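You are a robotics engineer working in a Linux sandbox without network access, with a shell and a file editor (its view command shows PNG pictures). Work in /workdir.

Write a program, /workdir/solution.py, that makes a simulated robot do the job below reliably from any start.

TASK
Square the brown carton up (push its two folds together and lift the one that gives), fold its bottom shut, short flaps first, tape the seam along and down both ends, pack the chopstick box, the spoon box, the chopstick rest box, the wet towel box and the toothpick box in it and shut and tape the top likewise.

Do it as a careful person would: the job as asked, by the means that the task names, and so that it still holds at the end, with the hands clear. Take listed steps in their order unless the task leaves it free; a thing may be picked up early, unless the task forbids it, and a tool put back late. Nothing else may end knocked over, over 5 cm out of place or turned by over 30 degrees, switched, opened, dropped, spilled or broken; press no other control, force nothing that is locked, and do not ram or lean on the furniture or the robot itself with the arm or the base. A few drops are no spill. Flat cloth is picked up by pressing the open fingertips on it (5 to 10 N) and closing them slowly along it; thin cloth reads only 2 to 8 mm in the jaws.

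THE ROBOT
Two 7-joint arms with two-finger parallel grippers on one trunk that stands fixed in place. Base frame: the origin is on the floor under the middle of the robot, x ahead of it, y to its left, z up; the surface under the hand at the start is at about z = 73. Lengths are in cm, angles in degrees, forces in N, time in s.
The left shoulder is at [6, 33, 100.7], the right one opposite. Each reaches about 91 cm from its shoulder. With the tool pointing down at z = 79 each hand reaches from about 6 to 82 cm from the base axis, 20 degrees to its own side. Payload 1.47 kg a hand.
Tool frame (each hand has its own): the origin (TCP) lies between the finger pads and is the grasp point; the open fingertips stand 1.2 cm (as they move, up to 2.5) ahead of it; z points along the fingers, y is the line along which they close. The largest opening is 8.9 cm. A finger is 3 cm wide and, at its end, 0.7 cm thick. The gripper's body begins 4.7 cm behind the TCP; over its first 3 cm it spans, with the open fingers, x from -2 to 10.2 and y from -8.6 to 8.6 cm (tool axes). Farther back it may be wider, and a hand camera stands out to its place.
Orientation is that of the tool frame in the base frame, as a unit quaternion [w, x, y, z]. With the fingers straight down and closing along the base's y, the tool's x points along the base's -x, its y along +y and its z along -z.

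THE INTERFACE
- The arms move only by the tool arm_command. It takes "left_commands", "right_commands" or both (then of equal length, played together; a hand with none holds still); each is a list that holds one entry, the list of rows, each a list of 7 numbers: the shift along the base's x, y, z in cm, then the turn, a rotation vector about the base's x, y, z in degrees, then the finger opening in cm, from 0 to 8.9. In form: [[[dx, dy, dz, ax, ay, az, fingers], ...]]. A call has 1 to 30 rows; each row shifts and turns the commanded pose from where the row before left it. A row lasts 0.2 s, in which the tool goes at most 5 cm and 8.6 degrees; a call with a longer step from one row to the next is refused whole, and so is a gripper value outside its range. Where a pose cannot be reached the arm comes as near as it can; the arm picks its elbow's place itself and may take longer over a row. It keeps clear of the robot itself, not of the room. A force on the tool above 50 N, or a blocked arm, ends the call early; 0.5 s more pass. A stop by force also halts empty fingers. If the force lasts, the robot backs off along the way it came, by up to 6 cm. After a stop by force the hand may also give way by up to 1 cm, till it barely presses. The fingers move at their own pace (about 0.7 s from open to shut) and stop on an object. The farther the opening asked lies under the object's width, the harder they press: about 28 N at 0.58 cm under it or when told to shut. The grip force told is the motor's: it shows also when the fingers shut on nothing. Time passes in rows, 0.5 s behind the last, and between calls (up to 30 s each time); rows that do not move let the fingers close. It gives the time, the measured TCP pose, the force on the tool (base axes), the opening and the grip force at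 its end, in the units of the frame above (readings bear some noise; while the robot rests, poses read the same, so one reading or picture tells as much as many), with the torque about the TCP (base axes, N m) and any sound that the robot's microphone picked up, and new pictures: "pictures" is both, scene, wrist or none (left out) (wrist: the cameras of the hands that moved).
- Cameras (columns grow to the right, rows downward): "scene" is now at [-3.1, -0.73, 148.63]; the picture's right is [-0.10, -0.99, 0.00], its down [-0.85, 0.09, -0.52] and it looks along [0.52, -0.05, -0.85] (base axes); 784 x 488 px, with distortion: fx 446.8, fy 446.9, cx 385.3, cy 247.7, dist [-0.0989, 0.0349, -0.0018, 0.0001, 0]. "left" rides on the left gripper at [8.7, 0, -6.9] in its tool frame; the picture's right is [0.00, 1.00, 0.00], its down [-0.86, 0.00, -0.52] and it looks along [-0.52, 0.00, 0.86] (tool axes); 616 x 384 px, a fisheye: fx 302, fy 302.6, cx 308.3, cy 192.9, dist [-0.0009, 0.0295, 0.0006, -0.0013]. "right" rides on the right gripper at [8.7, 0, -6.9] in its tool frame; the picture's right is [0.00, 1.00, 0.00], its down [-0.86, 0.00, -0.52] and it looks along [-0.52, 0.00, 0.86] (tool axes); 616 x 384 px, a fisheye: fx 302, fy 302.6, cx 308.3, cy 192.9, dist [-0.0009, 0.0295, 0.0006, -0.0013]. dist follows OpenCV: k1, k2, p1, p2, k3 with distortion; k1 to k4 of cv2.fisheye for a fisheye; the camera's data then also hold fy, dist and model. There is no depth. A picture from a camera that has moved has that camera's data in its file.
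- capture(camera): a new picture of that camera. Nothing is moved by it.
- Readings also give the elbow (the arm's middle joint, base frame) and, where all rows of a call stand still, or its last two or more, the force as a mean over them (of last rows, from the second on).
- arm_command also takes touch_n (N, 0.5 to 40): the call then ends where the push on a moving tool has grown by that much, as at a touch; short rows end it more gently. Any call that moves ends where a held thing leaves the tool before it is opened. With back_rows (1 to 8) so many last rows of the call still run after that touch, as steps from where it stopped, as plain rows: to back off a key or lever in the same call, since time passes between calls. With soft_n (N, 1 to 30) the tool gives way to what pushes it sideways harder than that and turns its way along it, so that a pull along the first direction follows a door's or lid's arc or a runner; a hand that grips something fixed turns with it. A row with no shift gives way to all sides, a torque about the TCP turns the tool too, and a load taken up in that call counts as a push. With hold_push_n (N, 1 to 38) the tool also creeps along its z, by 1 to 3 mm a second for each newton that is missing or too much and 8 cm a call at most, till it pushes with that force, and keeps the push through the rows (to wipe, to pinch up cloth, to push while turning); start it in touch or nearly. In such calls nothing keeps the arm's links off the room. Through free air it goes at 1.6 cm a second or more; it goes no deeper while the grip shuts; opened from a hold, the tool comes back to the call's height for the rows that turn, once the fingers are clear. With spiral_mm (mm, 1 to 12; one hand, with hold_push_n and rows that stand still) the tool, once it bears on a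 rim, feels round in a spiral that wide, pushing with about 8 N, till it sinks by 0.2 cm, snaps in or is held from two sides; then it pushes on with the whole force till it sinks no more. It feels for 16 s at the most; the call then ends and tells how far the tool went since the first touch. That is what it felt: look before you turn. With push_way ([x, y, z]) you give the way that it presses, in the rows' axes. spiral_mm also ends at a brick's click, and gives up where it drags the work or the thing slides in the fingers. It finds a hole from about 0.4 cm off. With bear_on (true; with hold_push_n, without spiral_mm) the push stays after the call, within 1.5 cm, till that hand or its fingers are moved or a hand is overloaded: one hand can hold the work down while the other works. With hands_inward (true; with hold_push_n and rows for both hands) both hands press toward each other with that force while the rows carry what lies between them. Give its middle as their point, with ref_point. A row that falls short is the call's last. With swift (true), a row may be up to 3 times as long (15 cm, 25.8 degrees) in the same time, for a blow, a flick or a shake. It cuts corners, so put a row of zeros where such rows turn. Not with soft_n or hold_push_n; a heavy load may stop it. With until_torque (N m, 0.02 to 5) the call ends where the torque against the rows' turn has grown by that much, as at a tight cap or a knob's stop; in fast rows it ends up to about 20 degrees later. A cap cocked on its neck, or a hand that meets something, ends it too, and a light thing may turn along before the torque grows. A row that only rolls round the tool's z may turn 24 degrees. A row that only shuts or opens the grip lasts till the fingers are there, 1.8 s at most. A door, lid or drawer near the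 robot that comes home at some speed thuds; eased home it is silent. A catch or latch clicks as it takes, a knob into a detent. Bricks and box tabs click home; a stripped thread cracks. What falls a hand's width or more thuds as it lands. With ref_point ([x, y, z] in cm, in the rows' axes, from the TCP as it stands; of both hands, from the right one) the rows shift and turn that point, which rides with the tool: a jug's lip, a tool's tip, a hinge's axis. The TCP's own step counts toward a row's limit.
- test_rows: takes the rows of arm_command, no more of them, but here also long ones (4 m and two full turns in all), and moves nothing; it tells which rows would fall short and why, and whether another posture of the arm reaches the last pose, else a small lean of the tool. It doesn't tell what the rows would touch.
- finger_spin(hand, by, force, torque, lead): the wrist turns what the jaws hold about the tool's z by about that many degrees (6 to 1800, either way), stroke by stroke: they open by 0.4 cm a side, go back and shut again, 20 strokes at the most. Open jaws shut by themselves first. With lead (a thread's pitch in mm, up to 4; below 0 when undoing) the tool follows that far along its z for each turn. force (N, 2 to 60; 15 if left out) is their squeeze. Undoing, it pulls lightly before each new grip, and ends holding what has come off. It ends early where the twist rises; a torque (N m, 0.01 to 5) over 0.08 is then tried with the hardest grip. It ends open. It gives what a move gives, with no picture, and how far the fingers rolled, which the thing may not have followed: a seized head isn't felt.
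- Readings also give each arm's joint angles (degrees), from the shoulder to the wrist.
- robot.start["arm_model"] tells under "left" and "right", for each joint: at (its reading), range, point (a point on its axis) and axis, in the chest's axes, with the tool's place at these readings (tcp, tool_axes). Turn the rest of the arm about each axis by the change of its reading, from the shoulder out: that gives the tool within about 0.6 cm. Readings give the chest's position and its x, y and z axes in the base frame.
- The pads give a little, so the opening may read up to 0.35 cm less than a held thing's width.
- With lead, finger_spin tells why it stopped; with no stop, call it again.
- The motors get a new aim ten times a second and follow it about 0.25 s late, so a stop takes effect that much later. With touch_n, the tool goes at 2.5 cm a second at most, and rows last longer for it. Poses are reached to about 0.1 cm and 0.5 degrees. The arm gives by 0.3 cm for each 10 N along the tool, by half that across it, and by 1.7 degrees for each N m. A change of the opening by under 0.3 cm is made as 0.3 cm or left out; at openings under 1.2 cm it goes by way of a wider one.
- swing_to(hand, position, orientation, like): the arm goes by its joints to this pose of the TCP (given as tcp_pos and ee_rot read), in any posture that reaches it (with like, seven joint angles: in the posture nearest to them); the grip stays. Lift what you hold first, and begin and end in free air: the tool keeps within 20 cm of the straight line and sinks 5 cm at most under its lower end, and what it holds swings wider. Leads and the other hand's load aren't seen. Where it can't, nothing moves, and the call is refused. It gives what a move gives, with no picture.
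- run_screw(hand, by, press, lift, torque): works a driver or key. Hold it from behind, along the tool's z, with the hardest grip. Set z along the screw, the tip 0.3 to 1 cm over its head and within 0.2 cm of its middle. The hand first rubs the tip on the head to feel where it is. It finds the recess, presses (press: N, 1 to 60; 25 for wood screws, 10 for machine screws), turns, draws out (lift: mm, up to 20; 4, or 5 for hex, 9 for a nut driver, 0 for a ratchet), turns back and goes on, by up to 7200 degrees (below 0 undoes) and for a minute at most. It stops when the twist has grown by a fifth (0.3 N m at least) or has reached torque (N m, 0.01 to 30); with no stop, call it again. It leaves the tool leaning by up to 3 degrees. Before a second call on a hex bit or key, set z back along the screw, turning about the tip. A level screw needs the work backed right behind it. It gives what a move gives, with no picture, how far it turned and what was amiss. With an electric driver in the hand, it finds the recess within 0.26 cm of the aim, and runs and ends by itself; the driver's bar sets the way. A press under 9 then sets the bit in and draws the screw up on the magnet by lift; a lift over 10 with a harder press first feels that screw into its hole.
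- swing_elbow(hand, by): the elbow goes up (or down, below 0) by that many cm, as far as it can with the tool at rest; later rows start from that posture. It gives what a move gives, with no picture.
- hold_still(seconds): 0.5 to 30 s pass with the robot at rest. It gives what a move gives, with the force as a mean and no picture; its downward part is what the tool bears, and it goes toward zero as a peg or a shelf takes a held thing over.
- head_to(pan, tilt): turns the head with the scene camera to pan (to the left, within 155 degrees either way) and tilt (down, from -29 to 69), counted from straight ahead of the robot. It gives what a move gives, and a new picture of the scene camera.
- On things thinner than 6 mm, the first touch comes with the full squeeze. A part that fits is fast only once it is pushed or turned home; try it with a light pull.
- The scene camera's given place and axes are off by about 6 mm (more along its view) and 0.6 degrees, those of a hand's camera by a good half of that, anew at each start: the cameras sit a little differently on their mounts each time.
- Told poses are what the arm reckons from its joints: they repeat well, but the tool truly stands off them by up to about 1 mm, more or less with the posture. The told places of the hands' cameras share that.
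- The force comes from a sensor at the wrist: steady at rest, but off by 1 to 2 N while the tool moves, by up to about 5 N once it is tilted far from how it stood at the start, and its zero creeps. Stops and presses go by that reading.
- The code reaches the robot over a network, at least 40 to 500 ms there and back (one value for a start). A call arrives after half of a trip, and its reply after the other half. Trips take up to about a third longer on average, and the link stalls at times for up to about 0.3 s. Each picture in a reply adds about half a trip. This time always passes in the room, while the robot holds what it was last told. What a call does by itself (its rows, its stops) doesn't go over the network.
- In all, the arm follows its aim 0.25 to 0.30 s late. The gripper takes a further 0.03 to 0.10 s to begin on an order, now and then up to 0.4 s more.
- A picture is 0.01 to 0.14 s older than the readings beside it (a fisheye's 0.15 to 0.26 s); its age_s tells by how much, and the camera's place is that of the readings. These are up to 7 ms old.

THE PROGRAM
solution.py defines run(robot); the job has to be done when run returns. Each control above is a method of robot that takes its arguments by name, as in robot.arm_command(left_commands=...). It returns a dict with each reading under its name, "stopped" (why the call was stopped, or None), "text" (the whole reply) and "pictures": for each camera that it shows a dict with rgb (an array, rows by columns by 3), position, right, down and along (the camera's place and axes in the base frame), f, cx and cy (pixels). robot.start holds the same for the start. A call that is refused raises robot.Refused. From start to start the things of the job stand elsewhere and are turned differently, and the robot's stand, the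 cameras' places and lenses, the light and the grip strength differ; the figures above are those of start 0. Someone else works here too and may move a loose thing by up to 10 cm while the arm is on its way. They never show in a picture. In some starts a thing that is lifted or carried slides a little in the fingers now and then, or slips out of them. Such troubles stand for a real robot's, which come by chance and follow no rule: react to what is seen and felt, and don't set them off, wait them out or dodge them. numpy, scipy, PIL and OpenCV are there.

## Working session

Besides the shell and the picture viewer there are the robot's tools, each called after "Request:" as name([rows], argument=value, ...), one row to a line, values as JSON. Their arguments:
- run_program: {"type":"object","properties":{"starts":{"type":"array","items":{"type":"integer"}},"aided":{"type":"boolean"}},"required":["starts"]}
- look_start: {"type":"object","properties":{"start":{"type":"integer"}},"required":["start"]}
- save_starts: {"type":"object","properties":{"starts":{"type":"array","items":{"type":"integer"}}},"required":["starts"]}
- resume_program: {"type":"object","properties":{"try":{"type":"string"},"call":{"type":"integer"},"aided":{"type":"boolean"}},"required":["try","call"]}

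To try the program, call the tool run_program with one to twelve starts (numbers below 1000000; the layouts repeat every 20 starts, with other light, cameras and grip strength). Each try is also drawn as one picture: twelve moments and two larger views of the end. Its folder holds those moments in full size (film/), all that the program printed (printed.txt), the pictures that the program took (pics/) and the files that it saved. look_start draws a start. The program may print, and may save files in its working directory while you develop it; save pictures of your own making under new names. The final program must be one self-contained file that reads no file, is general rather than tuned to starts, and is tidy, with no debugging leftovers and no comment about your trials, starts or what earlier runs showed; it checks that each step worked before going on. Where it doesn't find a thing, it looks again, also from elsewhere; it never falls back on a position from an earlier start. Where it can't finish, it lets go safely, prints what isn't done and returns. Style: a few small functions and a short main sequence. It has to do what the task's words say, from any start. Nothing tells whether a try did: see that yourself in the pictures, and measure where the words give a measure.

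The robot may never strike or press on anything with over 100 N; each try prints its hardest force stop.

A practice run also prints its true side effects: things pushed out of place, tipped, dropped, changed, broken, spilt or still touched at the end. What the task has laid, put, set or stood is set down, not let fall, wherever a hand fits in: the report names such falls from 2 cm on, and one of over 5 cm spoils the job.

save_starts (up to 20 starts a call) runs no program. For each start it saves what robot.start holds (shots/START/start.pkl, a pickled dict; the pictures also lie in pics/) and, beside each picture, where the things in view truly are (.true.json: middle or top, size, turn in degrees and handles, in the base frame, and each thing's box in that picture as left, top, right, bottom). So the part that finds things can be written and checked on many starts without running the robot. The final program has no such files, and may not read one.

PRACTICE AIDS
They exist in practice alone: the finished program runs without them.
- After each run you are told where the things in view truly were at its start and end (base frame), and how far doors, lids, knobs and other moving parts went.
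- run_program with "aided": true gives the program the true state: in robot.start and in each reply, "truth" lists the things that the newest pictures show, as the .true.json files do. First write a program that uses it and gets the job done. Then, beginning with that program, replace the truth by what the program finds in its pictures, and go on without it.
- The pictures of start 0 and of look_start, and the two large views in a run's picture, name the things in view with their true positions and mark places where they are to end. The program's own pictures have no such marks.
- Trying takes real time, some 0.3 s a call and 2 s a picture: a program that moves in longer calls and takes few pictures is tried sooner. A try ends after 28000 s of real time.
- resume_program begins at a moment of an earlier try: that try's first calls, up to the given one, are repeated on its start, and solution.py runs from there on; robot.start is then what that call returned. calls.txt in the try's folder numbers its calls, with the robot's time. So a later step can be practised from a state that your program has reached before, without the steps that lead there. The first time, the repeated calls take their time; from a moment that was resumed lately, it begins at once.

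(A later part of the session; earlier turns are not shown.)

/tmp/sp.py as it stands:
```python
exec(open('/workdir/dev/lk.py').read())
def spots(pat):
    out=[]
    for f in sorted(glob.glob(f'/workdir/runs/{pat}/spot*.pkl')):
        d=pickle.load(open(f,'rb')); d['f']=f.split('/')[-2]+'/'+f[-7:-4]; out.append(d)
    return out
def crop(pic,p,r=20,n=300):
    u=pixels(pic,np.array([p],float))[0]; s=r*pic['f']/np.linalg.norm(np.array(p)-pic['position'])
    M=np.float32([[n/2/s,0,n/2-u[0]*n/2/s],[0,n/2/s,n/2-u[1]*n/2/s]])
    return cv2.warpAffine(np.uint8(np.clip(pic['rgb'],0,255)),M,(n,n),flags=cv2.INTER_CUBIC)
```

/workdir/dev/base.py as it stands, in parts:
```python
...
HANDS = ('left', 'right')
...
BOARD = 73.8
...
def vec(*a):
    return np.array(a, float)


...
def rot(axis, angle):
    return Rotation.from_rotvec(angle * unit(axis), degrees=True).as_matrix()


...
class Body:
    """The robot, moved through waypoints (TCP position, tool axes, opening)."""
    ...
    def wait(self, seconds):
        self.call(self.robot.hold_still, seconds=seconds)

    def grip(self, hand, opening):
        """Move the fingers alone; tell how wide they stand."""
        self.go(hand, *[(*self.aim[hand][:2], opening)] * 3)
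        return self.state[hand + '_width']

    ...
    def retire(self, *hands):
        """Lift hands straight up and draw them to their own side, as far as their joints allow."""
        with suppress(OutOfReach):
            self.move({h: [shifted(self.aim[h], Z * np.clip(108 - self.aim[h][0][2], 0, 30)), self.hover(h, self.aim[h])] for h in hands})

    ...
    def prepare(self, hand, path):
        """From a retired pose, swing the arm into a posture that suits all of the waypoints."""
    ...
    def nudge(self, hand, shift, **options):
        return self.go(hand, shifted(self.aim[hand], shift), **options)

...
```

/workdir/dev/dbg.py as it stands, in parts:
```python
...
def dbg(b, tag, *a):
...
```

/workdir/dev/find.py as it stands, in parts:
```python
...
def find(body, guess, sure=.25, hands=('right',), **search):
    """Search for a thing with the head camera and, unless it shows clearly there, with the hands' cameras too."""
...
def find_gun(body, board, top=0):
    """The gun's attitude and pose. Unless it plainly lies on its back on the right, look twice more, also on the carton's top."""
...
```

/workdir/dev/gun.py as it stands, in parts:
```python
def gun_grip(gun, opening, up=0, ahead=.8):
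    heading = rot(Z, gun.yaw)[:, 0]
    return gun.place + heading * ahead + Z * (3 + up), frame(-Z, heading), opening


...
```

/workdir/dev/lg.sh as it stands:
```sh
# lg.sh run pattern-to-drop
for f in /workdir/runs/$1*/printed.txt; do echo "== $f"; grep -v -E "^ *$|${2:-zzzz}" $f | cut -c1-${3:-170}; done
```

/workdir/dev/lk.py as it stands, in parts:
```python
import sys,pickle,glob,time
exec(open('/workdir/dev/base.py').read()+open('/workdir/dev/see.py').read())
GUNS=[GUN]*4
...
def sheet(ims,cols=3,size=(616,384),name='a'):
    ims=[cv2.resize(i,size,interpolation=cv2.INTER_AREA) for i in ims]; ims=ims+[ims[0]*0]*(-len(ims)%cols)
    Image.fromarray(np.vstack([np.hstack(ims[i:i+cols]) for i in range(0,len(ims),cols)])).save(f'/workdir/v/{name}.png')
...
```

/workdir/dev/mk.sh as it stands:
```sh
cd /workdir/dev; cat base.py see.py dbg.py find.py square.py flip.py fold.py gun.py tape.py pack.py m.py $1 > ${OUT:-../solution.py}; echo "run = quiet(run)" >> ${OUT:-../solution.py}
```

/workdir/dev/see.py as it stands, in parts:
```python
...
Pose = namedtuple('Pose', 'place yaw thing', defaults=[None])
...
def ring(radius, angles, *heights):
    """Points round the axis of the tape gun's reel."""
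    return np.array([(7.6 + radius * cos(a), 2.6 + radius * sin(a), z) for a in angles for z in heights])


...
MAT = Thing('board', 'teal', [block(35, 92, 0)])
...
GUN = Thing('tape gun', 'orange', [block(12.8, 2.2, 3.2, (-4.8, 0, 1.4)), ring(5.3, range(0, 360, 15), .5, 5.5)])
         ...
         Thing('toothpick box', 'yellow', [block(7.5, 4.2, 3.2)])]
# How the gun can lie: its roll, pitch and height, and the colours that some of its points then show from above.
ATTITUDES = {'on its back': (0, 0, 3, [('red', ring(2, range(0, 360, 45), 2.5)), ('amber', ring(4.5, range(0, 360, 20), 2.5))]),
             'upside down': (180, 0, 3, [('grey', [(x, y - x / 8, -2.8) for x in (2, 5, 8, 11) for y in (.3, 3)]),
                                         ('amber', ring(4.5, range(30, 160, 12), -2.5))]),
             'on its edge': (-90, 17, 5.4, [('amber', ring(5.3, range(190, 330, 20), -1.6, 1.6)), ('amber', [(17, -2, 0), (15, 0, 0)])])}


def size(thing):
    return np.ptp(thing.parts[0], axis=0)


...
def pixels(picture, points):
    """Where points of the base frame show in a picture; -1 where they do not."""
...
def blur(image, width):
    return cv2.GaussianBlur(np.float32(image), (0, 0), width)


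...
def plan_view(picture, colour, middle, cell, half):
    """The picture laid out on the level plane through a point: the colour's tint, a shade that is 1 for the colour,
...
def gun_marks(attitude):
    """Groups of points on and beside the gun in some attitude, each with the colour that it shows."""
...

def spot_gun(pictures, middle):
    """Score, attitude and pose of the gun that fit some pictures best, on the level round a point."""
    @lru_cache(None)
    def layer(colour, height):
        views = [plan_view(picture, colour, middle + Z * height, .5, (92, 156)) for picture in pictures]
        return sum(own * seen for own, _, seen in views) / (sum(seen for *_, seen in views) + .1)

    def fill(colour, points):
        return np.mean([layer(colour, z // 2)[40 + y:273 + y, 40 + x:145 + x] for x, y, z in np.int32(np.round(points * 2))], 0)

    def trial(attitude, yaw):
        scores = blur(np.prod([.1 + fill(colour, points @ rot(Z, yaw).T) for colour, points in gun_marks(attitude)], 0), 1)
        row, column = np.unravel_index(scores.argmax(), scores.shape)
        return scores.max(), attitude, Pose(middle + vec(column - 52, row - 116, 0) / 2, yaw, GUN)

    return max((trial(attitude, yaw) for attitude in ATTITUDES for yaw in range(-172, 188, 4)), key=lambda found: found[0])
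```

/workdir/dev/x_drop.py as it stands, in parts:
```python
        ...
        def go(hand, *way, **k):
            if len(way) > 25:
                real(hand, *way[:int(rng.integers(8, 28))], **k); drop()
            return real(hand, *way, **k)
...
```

View /workdir/v/a.png

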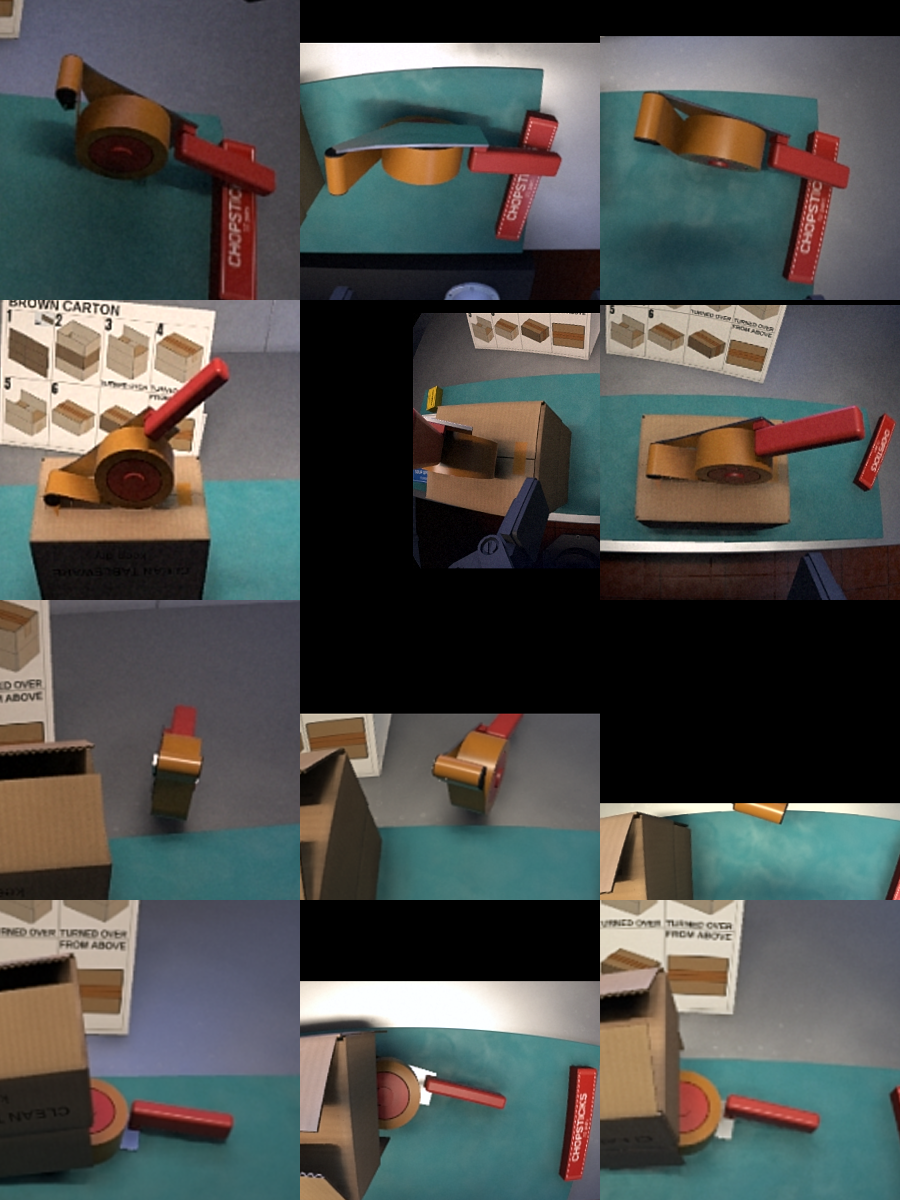

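```bash
cd /workdir/dev; cat > x_sag.py <<'EOF'


def run(robot):
    body = Body(robot)
    body.retire(*HANDS)
    board = find(body, Pose(vec(50, 0, BOARD), 0, MAT), span=(25, 25))
    for ahead in (-1, -3, -5.5):
        gun = find_gun(body, board)[1]
        body.prepare('right', [gun_grip(gun, 7, 15, ahead), gun_grip(gun, 7, 0, ahead)])
        body.go('right', gun_grip(gun, 7, 15, ahead), gun_grip(gun, 7, 0, ahead))
        print('ahead', ahead, body.grip('right', 0), body.state['right_finger_force'])
        dbg(body, 'gun')
        body.go('right', gun_grip(gun, 0, 6, ahead), step=1)
        dbg(body, 'gun')
        body.nudge('right', -Y * 6, step=2); body.nudge('right', Y * 6, step=2); body.wait(3)
        dbg(body, 'gun')
        body.go('right', gun_grip(gun, 0, 0, ahead), step=1)
        body.grip('right', 7)
        body.retire('right')
EOF
sh mk.sh x_sag.py
```

```text
(no output)
```

Request:
run_program(starts=[4], aided=true)

```text
start 4: the program ran to its end; ended at 70 s after 44 calls; force stops 0; side effects: none; picture: runs/038_start4/film.png
truly, at the start (base frame, cm): brown carton middle [43.2, 5.5, 74.0], turned -90.0 degrees; chopstick box middle [45.6, -46.4, 75.3], turned 6.0 degrees; brown carton inside top [38.8, 5.5, 82.6], turned -90.0 degrees; spoon box middle [31.1, 26.9, 75.6], turned 97.0 degrees; chopstick rest box middle [45.0, 27.1, 75.3], turned 90.0 degrees; wet towel box middle [48.6, 38.3, 75.6], turned 9.0 degrees; toothpick box middle [62.2, 33.0, 75.3], turned 132.0 degrees; brown carton back wall middle [43.2, -11.5, 75.0], turned to 178.0 degrees (shut 90.0, open 0.0); brown carton back top flap middle [52.6, -11.6, 75.0], turned to 0.0 degrees (shut 90.0, open 0.0); teal prep board middle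 [43.7, -4.0, 73.4], turned -90.0 degrees; brown carton back bottom flap middle [33.8, -11.5, 75.0], turned to 0.0 degrees (shut 90.0, open 0.0); brown carton front top flap middle [52.6, 5.4, 74.0], turned to 0.0 degrees (shut 90.0, open 0.0); brown carton left wall middle [43.2, 9.0, 74.7], turned to 2.0 degrees (shut 90.0, open 0.0); brown carton left top flap middle [52.2, 8.9, 74.7], turned to 0.0 degrees (shut 90.0, open 0.0); brown carton front bottom flap middle [33.8, 5.5, 74.0], turned to 0.0 degrees (shut 90.0, open 0.0); brown carton left bottom flap middle [34.2, 9.0, 74.7], turned to 0.0 degrees (shut 90.0, open 0.0)
truly, at the end (base frame, cm): brown carton middle [43.2, 5.5, 74.0], turned -90.0 degrees; chopstick box middle [45.6, -48.3, 75.3], turned -4.0 degrees; brown carton inside top [38.8, 5.5, 82.6], turned -90.0 degrees; spoon box middle [31.1, 26.9, 75.6], turned 97.0 degrees; chopstick rest box middle [45.0, 27.1, 75.3], turned 90.0 degrees; wet towel box middle [48.6, 38.3, 75.6], turned 9.0 degrees; toothpick box middle [62.2, 33.0, 75.3], turned 132.0 degrees
truly, parts that move: brown carton back wall turns from 90 (shut) to 0 (open) degrees: 178 at the start, 178 to 178 on the way, 178 at the end; brown carton back top flap turns from 90 (shut) to 0 (open) degrees: 0 at the start, 0 to 0 on the way, 0 at the end; brown carton back bottom flap turns from 90 (shut) to 0 (open) degrees: 0 at the start, 0 to 0 on the way, 0 at the end; brown carton front top flap turns from 90 (shut) to 0 (open) degrees: 0 at the start, 0 to 0 on the way, 0 at the end; brown carton left wall turns from 90 (shut) to 0 (open) degrees: 2 at the start, 2 to 2 on the way, 2 at the end; brown carton left top flap turns from 90 (shut) to 0 (open) degrees: 0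 at the start, 0 to 0 on the way, 0 at the end; brown carton front bottom flap turns from 90 (shut) to 0 (open) degrees: 0 at the start, 0 to 0 on the way, 0 at the end; brown carton left bottom flap turns from 90 (shut) to 0 (open) degrees: 0 at the start, 0 to 0 on the way, 0 at the end
```

```bash
cd /workdir; sh dev/lg.sh 038_start4 'swing|find' 170
```

```text
== /workdir/runs/038_start4/printed.txt
    3 spot 0.89 on its back [ 39.5 -35.5  73.8] 0 truth None
ahead -1 2.21 20.5
   13 gun [ 5.1 -1.7  0.2] 0 T [0.03, 0.01, 0.03] F [-0.1, 0.8, -0.1]
   14 gun [ 5.5 -1.7  1.6] 19 T [-0.11, 0.04, 0.05] F [0.1, 0.4, -3.2]
   21 gun [ 5.6 -1.8  1.6] 19 T [-0.13, 0.12, -0.08] F [-0.3, -0.5, -3.1]
   27 spot 0.89 on its back [ 40.  -36.   73.8] 0 truth None
ahead -3 2.21 21.3
      moved red tape gun [44.0, -33.7, 81.3] [43.6, -34.1, 76.7] 1.0 0
   35 gun [ 6.6 -1.8  0.1] 0 T [0.02, -0.04, 0.21] F [-0.9, 3.4, 2.9]
   37 gun [ 6.6 -1.7  0.2] 1 T [-0.13, 0.4, 0.0] F [0.2, 0.3, -4.3]
   43 gun [ 6.6 -1.7  0.2] 1 T [-0.08, 0.36, 0.01] F [-0.1, -0.1, -4.1]
   50 spot 0.89 on its back [ 40.  -36.5  73.8] 0 truth None
ahead -5.5 2.24 21.1
      moved red tape gun [43.6, -34.3, 82.5] [43.6, -34.5, 76.7] 1.0 0
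   56 gun [ 9.2 -1.9  0.1] 0 T [-0.01, 0.01, 0.26] F [-0.1, 2.1, 0.1]
      moved red tape gun [43.6, -34.5, 76.7] [43.7, -34.8, 80.3] 0.0 15
   58 gun [ 9.3 -1.7  2.3] 15 T [-0.15, 0.28, 0.01] F [0.2, 0.2, -4.0]
   64 gun [ 9.3 -1.7  2.5] 15 T [-0.18, 0.26, -0.08] F [-0.2, -0.1, -3.0]
```

```bash
cd /workdir; cat > /tmp/a.py <<'EOF'
exec(open('/tmp/sp.py').read())
def G(s): return rot(Z,s[3])@rot(Y,-s[4])@rot(X,s[5])
rod=np.array([(x,y,z) for x in np.linspace(-11.2,1.6,12) for y in (-1.1,1.1) for z in (-1.6,1.6)])
ims=[]
def tri(pics,us):
    from scipy.optimize import least_squares
    return least_squares(lambda p: np.concatenate([np.float64(pixels(q,p[None])[0])-u for q,u in zip(pics,us)]),[55,0,95.],diff_step=1e-3).x
for s,k,p,yaw,pitch in (('1',0,(59,-3.7,101.3),86,-45),('4',3,(58.1,-19.4,82.5),109,-45),('8',0,(44.5,-37.3,79),117,17)):
    D=[d for d in spots('037_start'+s) if len(d['pictures'])==3][k]
    for q in D['pictures']:
        q=dict(q); im=np.uint8(np.clip(q['rgb'],0,255))
        R=G((0,0,0,yaw,pitch,-90)); o=np.array(p)-R@vec(4.55,1.75,-.1); print(o, o+R@vec(7.6,2.6,0))
        for P in (rod,ring(5.3,range(0,360,10),2.5),[(19.05,-3.35,z) for z in (-2.5,0,2.5)]):
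            for u in pixels(q,o+np.array(P)@R.T): cv2.circle(im,tuple(np.int32(u*16)),8,(0,255,0),-1,cv2.LINE_AA,4)
        q['rgb']=im; ims.append(crop(q,p))
sheet(ims,3,(300,300))
EOF
python3 /tmp/a.py
```

```text
[ 58.8  -5.7 105.8] [59.  -2.1 98.5]
[ 58.8  -5.7 105.8] [59.  -2.1 98.5]
[ 58.8  -5.7 105.8] [59.  -2.1 98.5]
[ 58.7 -21.3  87. ] [ 57.5 -18.   79.7]
[ 58.7 -21.3  87. ] [ 57.5 -18.   79.7]
[ 58.7 -21.3  87. ] [ 57.5 -18.   79.7]
[ 46.6 -41.7  79.3] [ 43.  -34.5  79.1]
[ 46.6 -41.7  79.3] [ 43.  -34.5  79.1]
[ 46.6 -41.7  79.3] [ 43.  -34.5  79.1]
```

View /workdir/v/a.png

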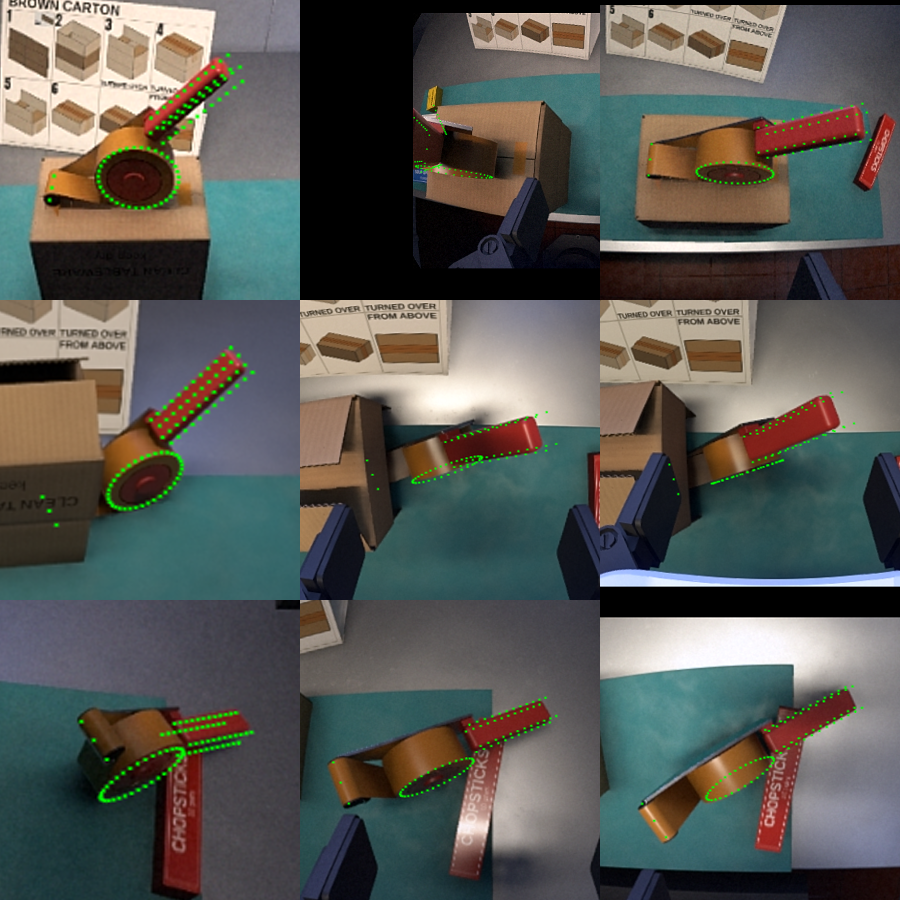

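```bash
cd /workdir/dev; mkdir -p v037; cp base.py see.py dbg.py find.py square.py flip.py fold.py gun.py tape.py pack.py m.py v037/; python3 - <<'EOF'
s=open('see.py').read()
a=s.index("# How the gun can lie"); b=s.index("def size(")
s=s[:a]+'''# How the gun can lie: its roll, pitch and height, and the colours that some of its points then show from above.
TREAD = [('amber', np.r_[ring(5.3, range(230, 330, 20), -1.6, 1.6), [(19, -3, 0), (17, -2, 0), (15, 0, 0)]])]
ATTITUDES = {'on its back': (0, 0, 3, [('red', ring(2, range(0, 360, 45), 2.5)), ('amber', ring(4.5, range(0, 360, 20), 2.5))]),
             'upside down': (180, 0, 3, [('grey', [(x, y - x / 8, -2.8) for x in (2, 5, 8, 11) for y in (.3, 3)]),
                                         ('amber', ring(4.5, range(30, 160, 12), -2.5))]),
             'on reel and handle': (-90, 17, 5.4, TREAD), 'on reel and nose': (-90, -47, 13, TREAD)}


'''+s[b:]
a=s.index("def spot_gun")
s=s[:a]+'''def spot_gun(pictures, middle, span):
    """Score, attitude and pose of the gun that fit some pictures best, on the level within a span of a point."""
    @lru_cache(None)
    def layer(colour, height):
        views = [plan_view(picture, colour, middle + Z * height, .5, np.add(span, 20) * 2) for picture in pictures]
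        return sum(own * seen for own, _, seen in views) / (sum(seen for *_, seen in views) + .1)

    def fill(colour, points):
        return np.mean([layer(colour, z // 2)[40 + y:y - 40, 40 + x:x - 40] for x, y, z in np.int32(np.round(points * 2))], 0)

    def trial(attitude, yaw):
        fills = [.1 + fill(colour, points @ rot(Z, yaw).T) for colour, points in gun_marks(attitude)]
        scores = blur(np.prod(fills, 0) * fills[0], 1)
        row, column = np.unravel_index(scores.argmax(), scores.shape)
        return scores.max(), attitude, Pose(middle + vec(column / 2 - span[0], row / 2 - span[1], 0), yaw, GUN)

    return max((trial(attitude, yaw) for attitude in ATTITUDES for yaw in range(-172, 188, 4)), key=lambda found: found[0])
'''
open('see.py','w').write(s)
EOF
cat > /tmp/a.py <<'EOF'
exec(open('/tmp/sp.py').read())
import inspect
src=open('/workdir/dev/see.py').read(); src=src[src.index('def spot_gun'):].replace("return max((trial(attitude, yaw) for attitude in ATTITUDES for yaw in range(-172, 188, 4)), key=lambda found: found[0])","return [max((trial(attitude, yaw) for yaw in range(-172, 188, 4)), key=lambda found: found[0]) for attitude in ATTITUDES]")
exec(src)
CASES={'0':['019','025'],'1':['020','023'],'4':['019','022','035','038','044'],'8':['021','045'],'13':None,'19':None}
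for s,ks in CASES.items():
    D=[d for d in spots('037_start'+s) if len(d['pictures'])==3 and (ks is None or d['f'][-3:] in ks)][:6]
    for d in D:
        b=d['board'][0]; c=np.clip(vec(53,0,BOARD),b-[7,6,0],b+[7.5,5,0])
        print(d['f'],d['truth'] and (d['truth']['centre'],d['truth']['yaw']))
        for n in (1,3):
            t=time.time(); r=spot_gun(d['pictures'][:n],b+X*10,(32,58)); r2=spot_gun(d['pictures'][:n],c+Z*18.7,(16,20))
            best=max(r+r2,key=lambda f:f[0])
            print('   ',n,' '.join('%.2f'%x[0] for x in r),'|',' '.join('%.2f'%x[0] for x in r2),best[1],best[2].place,best[2].yaw,'%.1fs'%(time.time()-t))
EOF
python3 /tmp/a.py
```

```text
037_start0/019 None
    1 0.09 0.30 0.83 0.19 | 0.02 0.25 0.46 0.13 on reel and handle [ 72.5 -27.5  73.8] 164 4.0s
    3 0.10 0.31 0.86 0.08 | 0.01 0.07 0.08 0.04 on reel and handle [ 73.  -27.5  73.8] 164 8.4s
037_start0/025 None
    1 0.09 0.29 0.83 0.18 | 0.02 0.24 0.45 0.13 on reel and handle [ 72.5 -27.5  73.8] 164 3.5s
    3 0.07 0.32 0.79 0.16 | 0.00 0.06 0.08 0.04 on reel and handle [ 73.  -27.5  73.8] 164 7.9s
037_start1/020 ([59.0, -3.7, 101.3], 86.0)
    1 0.33 0.27 0.42 0.49 | 0.29 0.24 0.44 0.78 on reel and nose [59.  -5.  92.5] 100 2.7s
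    3 0.10 0.19 0.15 0.15 | 0.07 0.14 0.19 0.73 on reel and nose [58.5 -4.5 92.5] 96 5.2s
037_start1/023 ([59.0, -3.7, 101.3], 86.0)
    1 0.33 0.28 0.43 0.51 | 0.29 0.24 0.44 0.77 on reel and nose [59.  -5.  92.5] 100 2.6s
    3 0.17 0.37 0.23 0.34 | 0.06 0.09 0.15 0.44 on reel and nose [59.  -5.  92.5] 100 5.3s
037_start4/019 None
    1 0.08 0.65 0.48 0.25 | 0.05 0.79 0.69 0.01 upside down [ 37.  -11.   92.5] 88 2.6s
    3 0.11 0.38 0.45 0.09 | 0.01 0.11 0.06 0.08 on reel and handle [ 51.5 -18.   73.8] 84 4.9s
037_start4/022 None
    1 0.21 0.44 0.45 0.30 | 0.05 0.70 0.64 0.01 upside down [ 37.5 -11.   92.5] 88 2.6s
    3 0.41 0.26 0.44 0.09 | 0.01 0.11 0.07 0.10 on reel and handle [ 52.5 -18.5  73.8] 76 5.6s
037_start4/035 None
    1 0.30 0.58 0.74 0.79 | 0.24 0.71 0.73 0.42 on reel and nose [ 59.5 -22.   73.8] 116 2.5s
    3 0.09 0.25 0.39 1.00 | 0.05 0.41 0.41 0.11 on reel and nose [ 59.  -21.5  73.8] 112 5.3s
037_start4/038 ([58.1, -19.4, 82.5], 109.0)
    1 0.30 0.58 0.74 0.79 | 0.24 0.70 0.72 0.41 on reel and nose [ 59.5 -22.   73.8] 116 2.5s
    3 0.05 0.24 0.28 0.86 | 0.03 0.25 0.23 0.30 on reel and nose [ 59.  -21.5  73.8] 112 5.6s
037_start4/044 ([58.1, -19.4, 82.5], 109.0)
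    1 0.30 0.58 0.74 0.79 | 0.24 0.70 0.73 0.42 on reel and nose [ 59.5 -22.   73.8] 116 2.7s
    3 0.05 0.24 0.27 0.86 | 0.03 0.24 0.22 0.30 on reel and nose [ 59.  -21.5  73.8] 112 5.3s
037_start8/021 ([44.5, -37.3, 79.0], 117.0)
    1 0.28 0.16 0.87 0.52 | 0.00 0.02 0.05 0.14 on reel and handle [ 48.  -41.5  73.8] 120 2.5s
    3 0.22 0.18 1.03 0.28 | 0.00 0.01 0.03 0.15 on reel and handle [ 47.  -41.5  73.8] 120 5.6s
037_start8/045 ([45.9, -30.5, 79.3], 80.0)
    1 0.43 0.13 0.48 0.58 | 0.01 0.11 0.18 0.08 on reel and nose [ 40.5 -26.   73.8] -28 2.7s
    3 0.19 0.09 0.53 0.22 | 0.00 0.02 0.02 0.05 on reel and handle [ 45.  -35.   73.8] 80 5.3s
037_start13/022 None
    1 0.00 0.04 0.03 0.04 | 0.00 0.01 0.01 0.01 on reel and nose [ 30.  -69.   73.8] 40 2.6s
    3 0.23 0.08 0.16 0.11 | 0.00 0.01 0.01 0.01 on its back [ 41.5 -43.   73.8] 0 5.6s
037_start13/030 None
    1 0.09 0.38 0.75 0.21 | 0.02 0.25 0.49 0.15 on reel and handle [ 72.5 -32.   73.8] 164 2.7s
    3 0.07 0.48 1.03 0.20 | 0.00 0.03 0.09 0.12 on reel and handle [ 72.5 -32.5  73.8] 160 5.5s
037_start13/033 None
    1 0.59 0.61 0.59 0.62 | 0.21 0.40 0.60 0.40 on reel and nose [ 63.  -21.   73.8] 100 2.5s
    3 0.88 0.66 0.41 0.17 | 0.01 0.06 0.06 0.11 on its back [ 76.5 -28.   73.8] 132 5.3s
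037_start13/036 None
    1 0.86 0.40 0.53 0.55 | 0.33 0.50 0.58 0.46 on its back [ 75.  -31.5  73.8] 124 2.8s
    3 0.93 0.50 0.38 0.10 | 0.03 0.06 0.12 0.41 on its back [ 75.  -31.5  73.8] 128 5.8s
037_start13/039 None
    1 0.88 0.45 0.50 0.71 | 0.35 0.51 0.58 0.51 on its back [ 78.  -32.   73.8] 124 2.7s
    3 0.98 0.48 0.45 0.14 | 0.02 0.07 0.10 0.43 on its back [ 77.5 -32.   73.8] 128 5.4s
037_start13/042 None
    1 0.89 0.44 0.52 0.60 | 0.33 0.50 0.59 0.50 on its back [ 78.  -32.   73.8] 124 2.6s
    3 0.84 0.43 0.48 0.20 | 0.05 0.13 0.17 0.16 on its back [ 77.5 -32.   73.8] 128 5.6s
037_start19/020 None
    1 0.52 0.13 0.32 0.29 | 0.02 0.22 0.24 0.09 on its back [ 49.5 -42.   73.8] 72 2.9s
    3 0.70 0.15 0.32 0.13 | 0.01 0.05 0.05 0.09 on its back [ 48.5 -41.5  73.8] 68 5.3s
```

```bash
cd /workdir; cat > /tmp/a.py <<'EOF'
exec(open('/tmp/sp.py').read())
d=[d for d in spots('037_start13') if d['f'][-3:]=='022'][0]
sheet([np.uint8(np.clip(q['rgb'],0,255)) for q in d['pictures']],2)
EOF
python3 /tmp/a.py; grep -v -E '^ *$' runs/037_start13/printed.txt | awk '$1>=280 && $1<=360' | cut -c1-150
```

```text
  281 spot 0.89 on its back [ 61.5 -41.5  73.8] 104 truth None
  281 swing right 14.2 [ 13. -39.  -8. 115.  19. 105. -92.]
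  288 survey GUN [ 60.7 -42. ] 105.5 q 0.45 err [-0.1 -0.   1.5]
  292 survey GUN [ 60.8 -41.9] 105.0 q 0.76 err [-0.1  0.1  1. ]
  293 bare tape gun 0.0
  304 grip 27.7 r[ 60.5 -41.   76.8]F[2 2 0]w2.2
  306 gun [ 3.7 -1.8  0.1] 0 T [0.2, 0.01, -0.02] F [1.6, 1.5, 0.8]
  312 gun [ 3.8 -1.7  0.4] 62 T [0.31, 0.0, -0.05] F [0.2, 0.2, -1.6]
  331 gun down 0.5 r[ 41.3 -43.   77.3]F[ 0  0 -4]w2.2
  336 spot 0.1 upside down [ 19.5 -22.5  73.8] -76 truth None
  336 swing right 13.8 [ -1. -56.   9. 138.   3.  56.   6.]
  345 spot 0.18 on its back [ 41.5 -43.   73.8] 0 truth None
  345 swing right 3.7 [  6. -40.   4. 114.   2. 101.  10.]
  353 spot 0.32 on its back [ 41.5 -43.   73.8] 0 truth None
  353 find HALF_SHUT [54. -6.] -6.6 q 0.35 err [1.3 0.2 0.4]
  353 swing right 5.4 [  4. -48.   6. 125.   1.  80.   9.]
```

View /workdir/v/a.png

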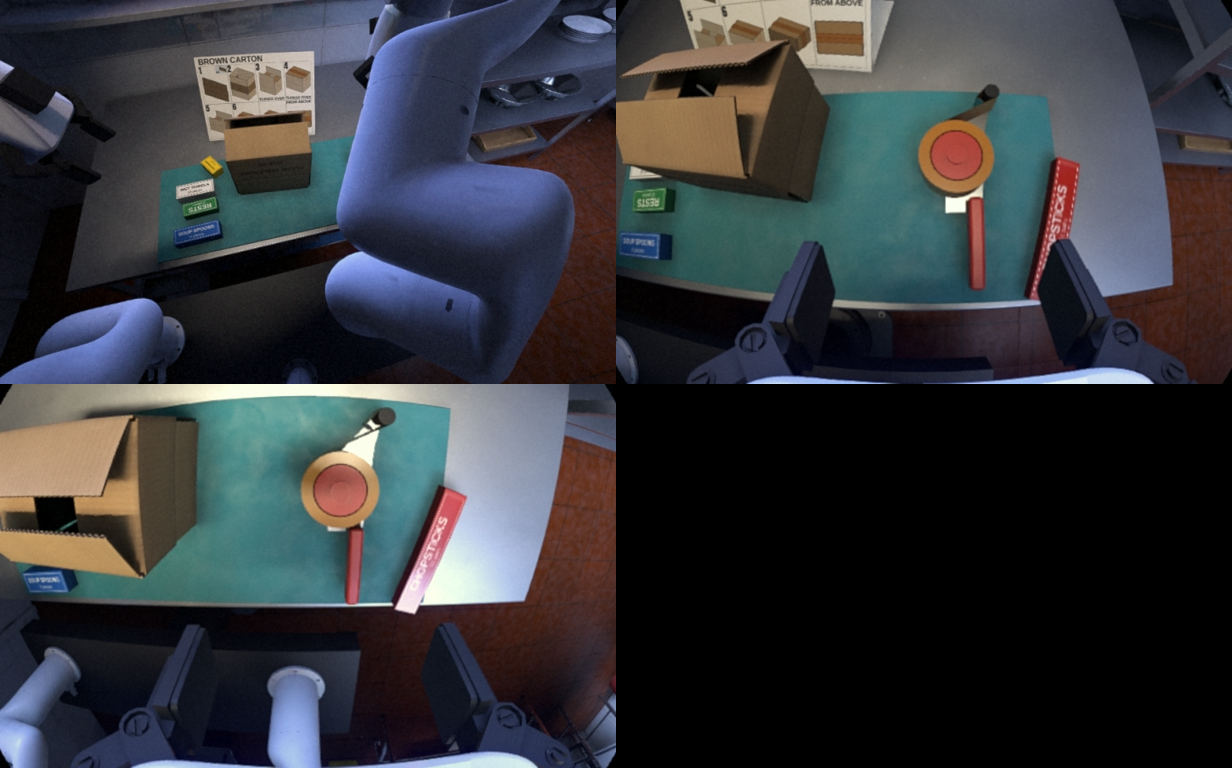

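```bash
cd /workdir; grep -l -i 'has been moved' runs/0*/printed.txt; grep -h -E 'bare .* ([4-9]|[1-9][0-9]+)\.0' runs/03[4-7]*/printed.txt | head; for f in runs/03[56]_*/printed.txt; do echo -n "${f:5:12} "; grep -E 'survey (FLAT|TUBE|STANDING|HALF_SHUT|LYING|SHUT)' $f | sed -E 's/.*survey ([A-Z_]+) \[ *([-0-9.]+) +([-0-9.]+) *\] ([-0-9.]+).*/\1 \2 \3 \4/' | awk '{printf "%s(%.0f,%.0f,%.0f) ", substr($1,1,2),$2,$3,$4}' | cut -c1-260; echo; done | grep -v '^$'
```

```text
  657 bare chopstick rest box 13.0
  699 bare chopstick rest box 15.0
  740 bare chopstick rest box 11.0
  781 bare chopstick rest box 12.0
  827 bare chopstick rest box 13.0
  873 bare chopstick rest box 11.0
  629 bare chopstick rest box 12.0
  712 bare chopstick rest box 15.0
  538 bare spoon box 4.0
  549 bare spoon box 11.0
035_start0/p FL(44,2,0) TU(44,7,0) ST(51,0,-0) HA(51,-0,-1) HA(51,0,-1) HA(51,-0,-1) HA(51,-0,-1) LY(51,0,0) HA(51,0,-0) HA(52,0,-0) HA(52,0,-0) HA(52,0,-0) HA(52,0,-0) HA(52,0,-0) HA(52,0,-0) HA(52,0,-0) 
035_start2/p FL(44,-4,2) TU(44,0,1) ST(53,-1,-1) HA(53,-1,-0) HA(53,-1,-0) HA(53,-1,-0) HA(53,-1,-0) LY(53,-0,-1) HA(53,-0,-1) HA(53,-1,-1) HA(53,-1,-1) HA(53,-1,-1) HA(53,-1,-1) HA(53,-1,-1) HA(53,-1,-1) SH(53,-1,-1) SH(53,-1,-1) SH(54,-1,-1) 
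035_start21/ FL(65,2,-0) TU(66,7,-2) ST(61,0,-1) ST(61,0,-1) HA(60,-0,-1) HA(60,0,-1) HA(60,0,-1) HA(60,0,-1) HA(59,0,-1) HA(60,0,-2) HA(59,0,-1) HA(61,0,-2) HA(59,0,-1) HA(61,0,-2) HA(60,0,-1) HA(61,0,-2) 
035_start26/ FL(49,12,-0) TU(49,17,-1) ST(54,4,4) ST(54,4,4) HA(53,3,4) HA(54,3,4) HA(54,3,4) HA(54,3,4) HA(53,3,4) HA(53,3,4) LY(53,4,4) HA(53,4,4) HA(53,4,4) HA(53,4,4) HA(53,4,4) HA(53,4,4) HA(53,4,4) SH(53,4,4) SH(53,4,4) SH(54,4,4) 
035_start28/ FL(38,4,1) TU(38,9,0) ST(45,0,0) HA(45,-0,0) HA(45,-0,0) HA(45,-0,0) HA(45,-0,-0) LY(45,0,0) HA(45,0,0) HA(45,0,0) HA(45,0,0) HA(45,0,0) HA(45,0,0) HA(45,0,0) SH(45,0,0) SH(45,0,0) SH(45,0,0) 
035_start29/ FL(40,1,-1) TU(40,6,-1) ST(49,0,-0) HA(49,1,-1) HA(48,1,-0) HA(49,1,0) HA(49,1,0) HA(49,2,-0) HA(49,1,0) HA(49,2,-0) HA(49,2,-0) HA(49,2,-0) HA(50,2,-0) 
035_start31/ FL(40,8,1) TU(40,13,-0) ST(48,2,3) ST(48,-1,5) ST(48,2,3) ST(48,-1,4) ST(48,2,3) HA(47,1,3) HA(48,1,2) HA(44,1,1) HA(44,6,7) HA(44,6,7) 
035_start33/ FL(45,-11,-0) FL(45,-11,-0) FL(45,-11,-0) FL(45,-11,-0) TU(45,-6,-1) ST(53,-6,-6) HA(53,-6,-7) HA(53,-6,-7) HA(53,-6,-7) HA(54,-6,-7) HA(53,-6,-7) HA(54,-6,-7) HA(53,-6,-7) HA(54,-6,-8) HA(53,-6,-8) HA(54,-6,-8) HA(54,-6,-8) HA(54,-6,-8) 
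035_start36/ FL(39,0,-0) TU(39,5,-1) ST(47,-0,0) HA(47,-0,-0) HA(47,-1,-0) HA(47,-0,-1) HA(47,-1,-1) HA(47,-0,-1) HA(47,-1,-1) HA(47,-0,-1) HA(48,-1,-2) HA(48,-0,-2) HA(48,-1,-2) HA(48,0,-2) HA(48,-1,-2) 
035_start37/ FL(40,5,0) TU(40,10,0) ST(47,-0,0) HA(47,-0,0) HA(47,-0,0) HA(47,-0,0) HA(47,-0,0) LY(47,0,-0) HA(47,0,0) HA(48,0,0) HA(48,0,0) HA(48,0,1) HA(48,0,1) HA(48,0,0) SH(48,0,0) SH(48,0,0) SH(48,0,0) 
035_start38/ FL(64,5,0) TU(65,10,-1) ST(58,-0,0) HA(58,1,0) HA(59,1,-0) HA(59,1,-0) HA(59,1,-0) LY(58,0,0) HA(58,-0,1) HA(58,-0,1) HA(58,-0,1) HA(58,-0,1) HA(58,-0,1) HA(58,-0,1) HA(58,-0,1) HA(58,-0,1) HA(58,-0,1) 
035_start39/ FL(40,-12,-0) TU(40,-8,-1) ST(50,-7,-7) ST(50,-7,-7) HA(49,-7,-8) HA(50,-7,-8) HA(50,-7,-8) HA(50,-7,-8) LY(50,-7,-8) HA(50,-7,-8) HA(50,-7,-8) HA(50,-7,-7) HA(50,-7,-7) HA(50,-7,-7) HA(50,-7,-7) SH(50,-7,-7) SH(50,-7,-7) SH(50,-7,-7) 
036_start0/p FL(44,2,0) TU(44,7,-0) ST(51,-0,-0) HA(51,1,-0) HA(52,1,-1) HA(52,1,-1) HA(52,1,-1) LY(51,0,-0) HA(51,0,-0) HA(52,0,-0) HA(51,0,-0) HA(51,0,-0) HA(52,0,-0) HA(52,-0,-0) HA(52,0,-0) SH(51,0,-0) SH(52,0,-0) SH(52,-0,-1) 
036_start19/ FL(40,-12,0) TU(40,-8,-0) ST(48,-6,-7) HA(48,-6,-8) HA(48,-6,-8) HA(48,-6,-8) HA(48,-6,-8) LY(48,-6,-8) HA(48,-6,-7) HA(48,-7,-7) HA(48,-7,-7) HA(48,-7,-7) HA(48,-6,-7) HA(48,-7,-7) HA(48,-7,-7) SH(48,-7,-7) SH(48,-7,-7) SH(49,-7,-7) 
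036_start2/p FL(44,-4,2) TU(44,1,1) ST(53,-1,-0) HA(53,-1,-1) HA(53,-1,-1) HA(53,-1,-1) HA(53,-1,-1) LY(53,-0,-0) HA(53,-0,-1) HA(53,-0,-1) HA(53,-0,-1) HA(53,-0,-1) HA(53,-0,-1) HA(53,-0,-1) SH(53,-0,-1) SH(53,-0,-1) SH(53,-0,-2) 
036_start21/ FL(65,2,-0) TU(66,7,-1) ST(60,0,0) HA(60,-0,0) HA(60,0,-1) HA(60,-0,-0) HA(60,-0,-0) LY(60,0,0) HA(60,0,0) HA(60,0,0) HA(60,-0,0) HA(60,0,0) HA(60,0,0) HA(60,0,1) HA(60,0,1) HA(59,0,1) HA(60,0,1) HA(60,0,1) HA(60,0,1) HA(59,0,1) HA(60,0,1) SH(60,0,1) SH(60,0,0
036_start28/ FL(38,4,1) TU(38,8,0) ST(45,-0,0) HA(45,-0,0) HA(45,-0,0) HA(45,-0,0) HA(45,-0,0) LY(45,0,0) HA(46,0,0) HA(46,0,0) HA(45,0,1) HA(45,0,1) HA(45,0,1) HA(45,0,1) SH(45,0,1) SH(46,0,0) SH(46,0,0) 
036_start29/ FL(40,1,-1) TU(40,6,-1) ST(49,0,-0) HA(49,1,-0) HA(49,1,-0) HA(49,1,-1) HA(50,1,-1) HA(49,1,-1) HA(50,1,-1) HA(50,1,-1) HA(50,1,-1) HA(50,1,-1) HA(50,1,-2) HA(50,2,-2) HA(50,1,-2) HA(50,2,-2) HA(50,2,-3) HA(51,2,-3) HA(51,2,-3) 
036_start31/ FL(40,8,1) TU(40,13,0) ST(47,2,3) ST(47,2,2) HA(47,2,3) HA(48,2,3) HA(47,2,3) HA(47,2,3) LY(47,2,3) HA(47,2,2) HA(51,2,2) HA(47,2,3) HA(47,2,3) HA(47,2,3) HA(47,2,3) HA(47,2,3) SH(47,2,3) SH(47,2,3) SH(48,2,2) 
036_start33/ FL(45,-11,-0) TU(45,-6,-2) ST(53,-6,-6) HA(53,-6,-6) HA(53,-6,-6) HA(53,-6,-6) HA(53,-6,-6) LY(53,-5,-6) HA(53,-6,-7) HA(53,-6,-7) HA(53,-6,-6) HA(53,-6,-6) HA(53,-6,-6) HA(53,-6,-6) HA(53,-6,-6) SH(53,-6,-6) SH(53,-6,-7) SH(54,-6,-7) 
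036_start36/ FL(39,0,-0) TU(39,5,-1) ST(46,-0,0) HA(46,-0,-0) HA(46,-0,-0) HA(46,-0,-0) HA(46,-0,-0) LY(46,0,-0) HA(46,-0,-0) HA(47,-0,-0) HA(46,-0,-0) HA(46,-0,-0) HA(46,-0,-0) HA(46,-0,-0) SH(47,-0,-0) SH(47,-1,-0) SH(47,-0,-0) 
036_start38/ FL(64,5,0) TU(65,10,-1) ST(58,-0,1) ST(56,-2,-1) ST(56,-2,-1) ST(56,-2,-1) ST(56,-2,-1) ST(56,-2,-1) ST(56,-2,-1) ST(56,-2,-1) ST(56,-2,-1) ST(56,-2,-1) ST(56,-2,-1) ST(56,-2,-1) ST(56,-2,-1) ST(56,-2,-1) ST(56,-2,-1) ST(56,-2,-1) ST(56,-2,-1) ST(56,-2,-1) ST(
036_start39/ FL(40,-12,0) TU(40,-8,-0) ST(50,-7,-8) HA(49,-8,-8) HA(50,-7,-8) HA(50,-8,-8) HA(50,-8,-8) LY(50,-7,-8) HA(50,-7,-8) HA(50,-7,-8) HA(50,-7,-8) HA(50,-7,-8) HA(50,-7,-8) HA(50,-7,-8) SH(50,-7,-8) SH(50,-7,-8) SH(50,-7,-8) 
036_start7/p FL(45,-5,1) TU(45,0,-0) ST(53,-1,-2) HA(53,-0,-3) HA(54,0,-3) HA(54,0,-3) HA(54,0,-3) LY(53,-1,-2) HA(54,-1,-2) HA(54,-1,-2) HA(54,-1,-2) HA(54,-1,-2) HA(54,-1,-2) HA(54,-1,-2) SH(54,-1,-2) SH(54,-1,-2) SH(54,-1,-3) 
```

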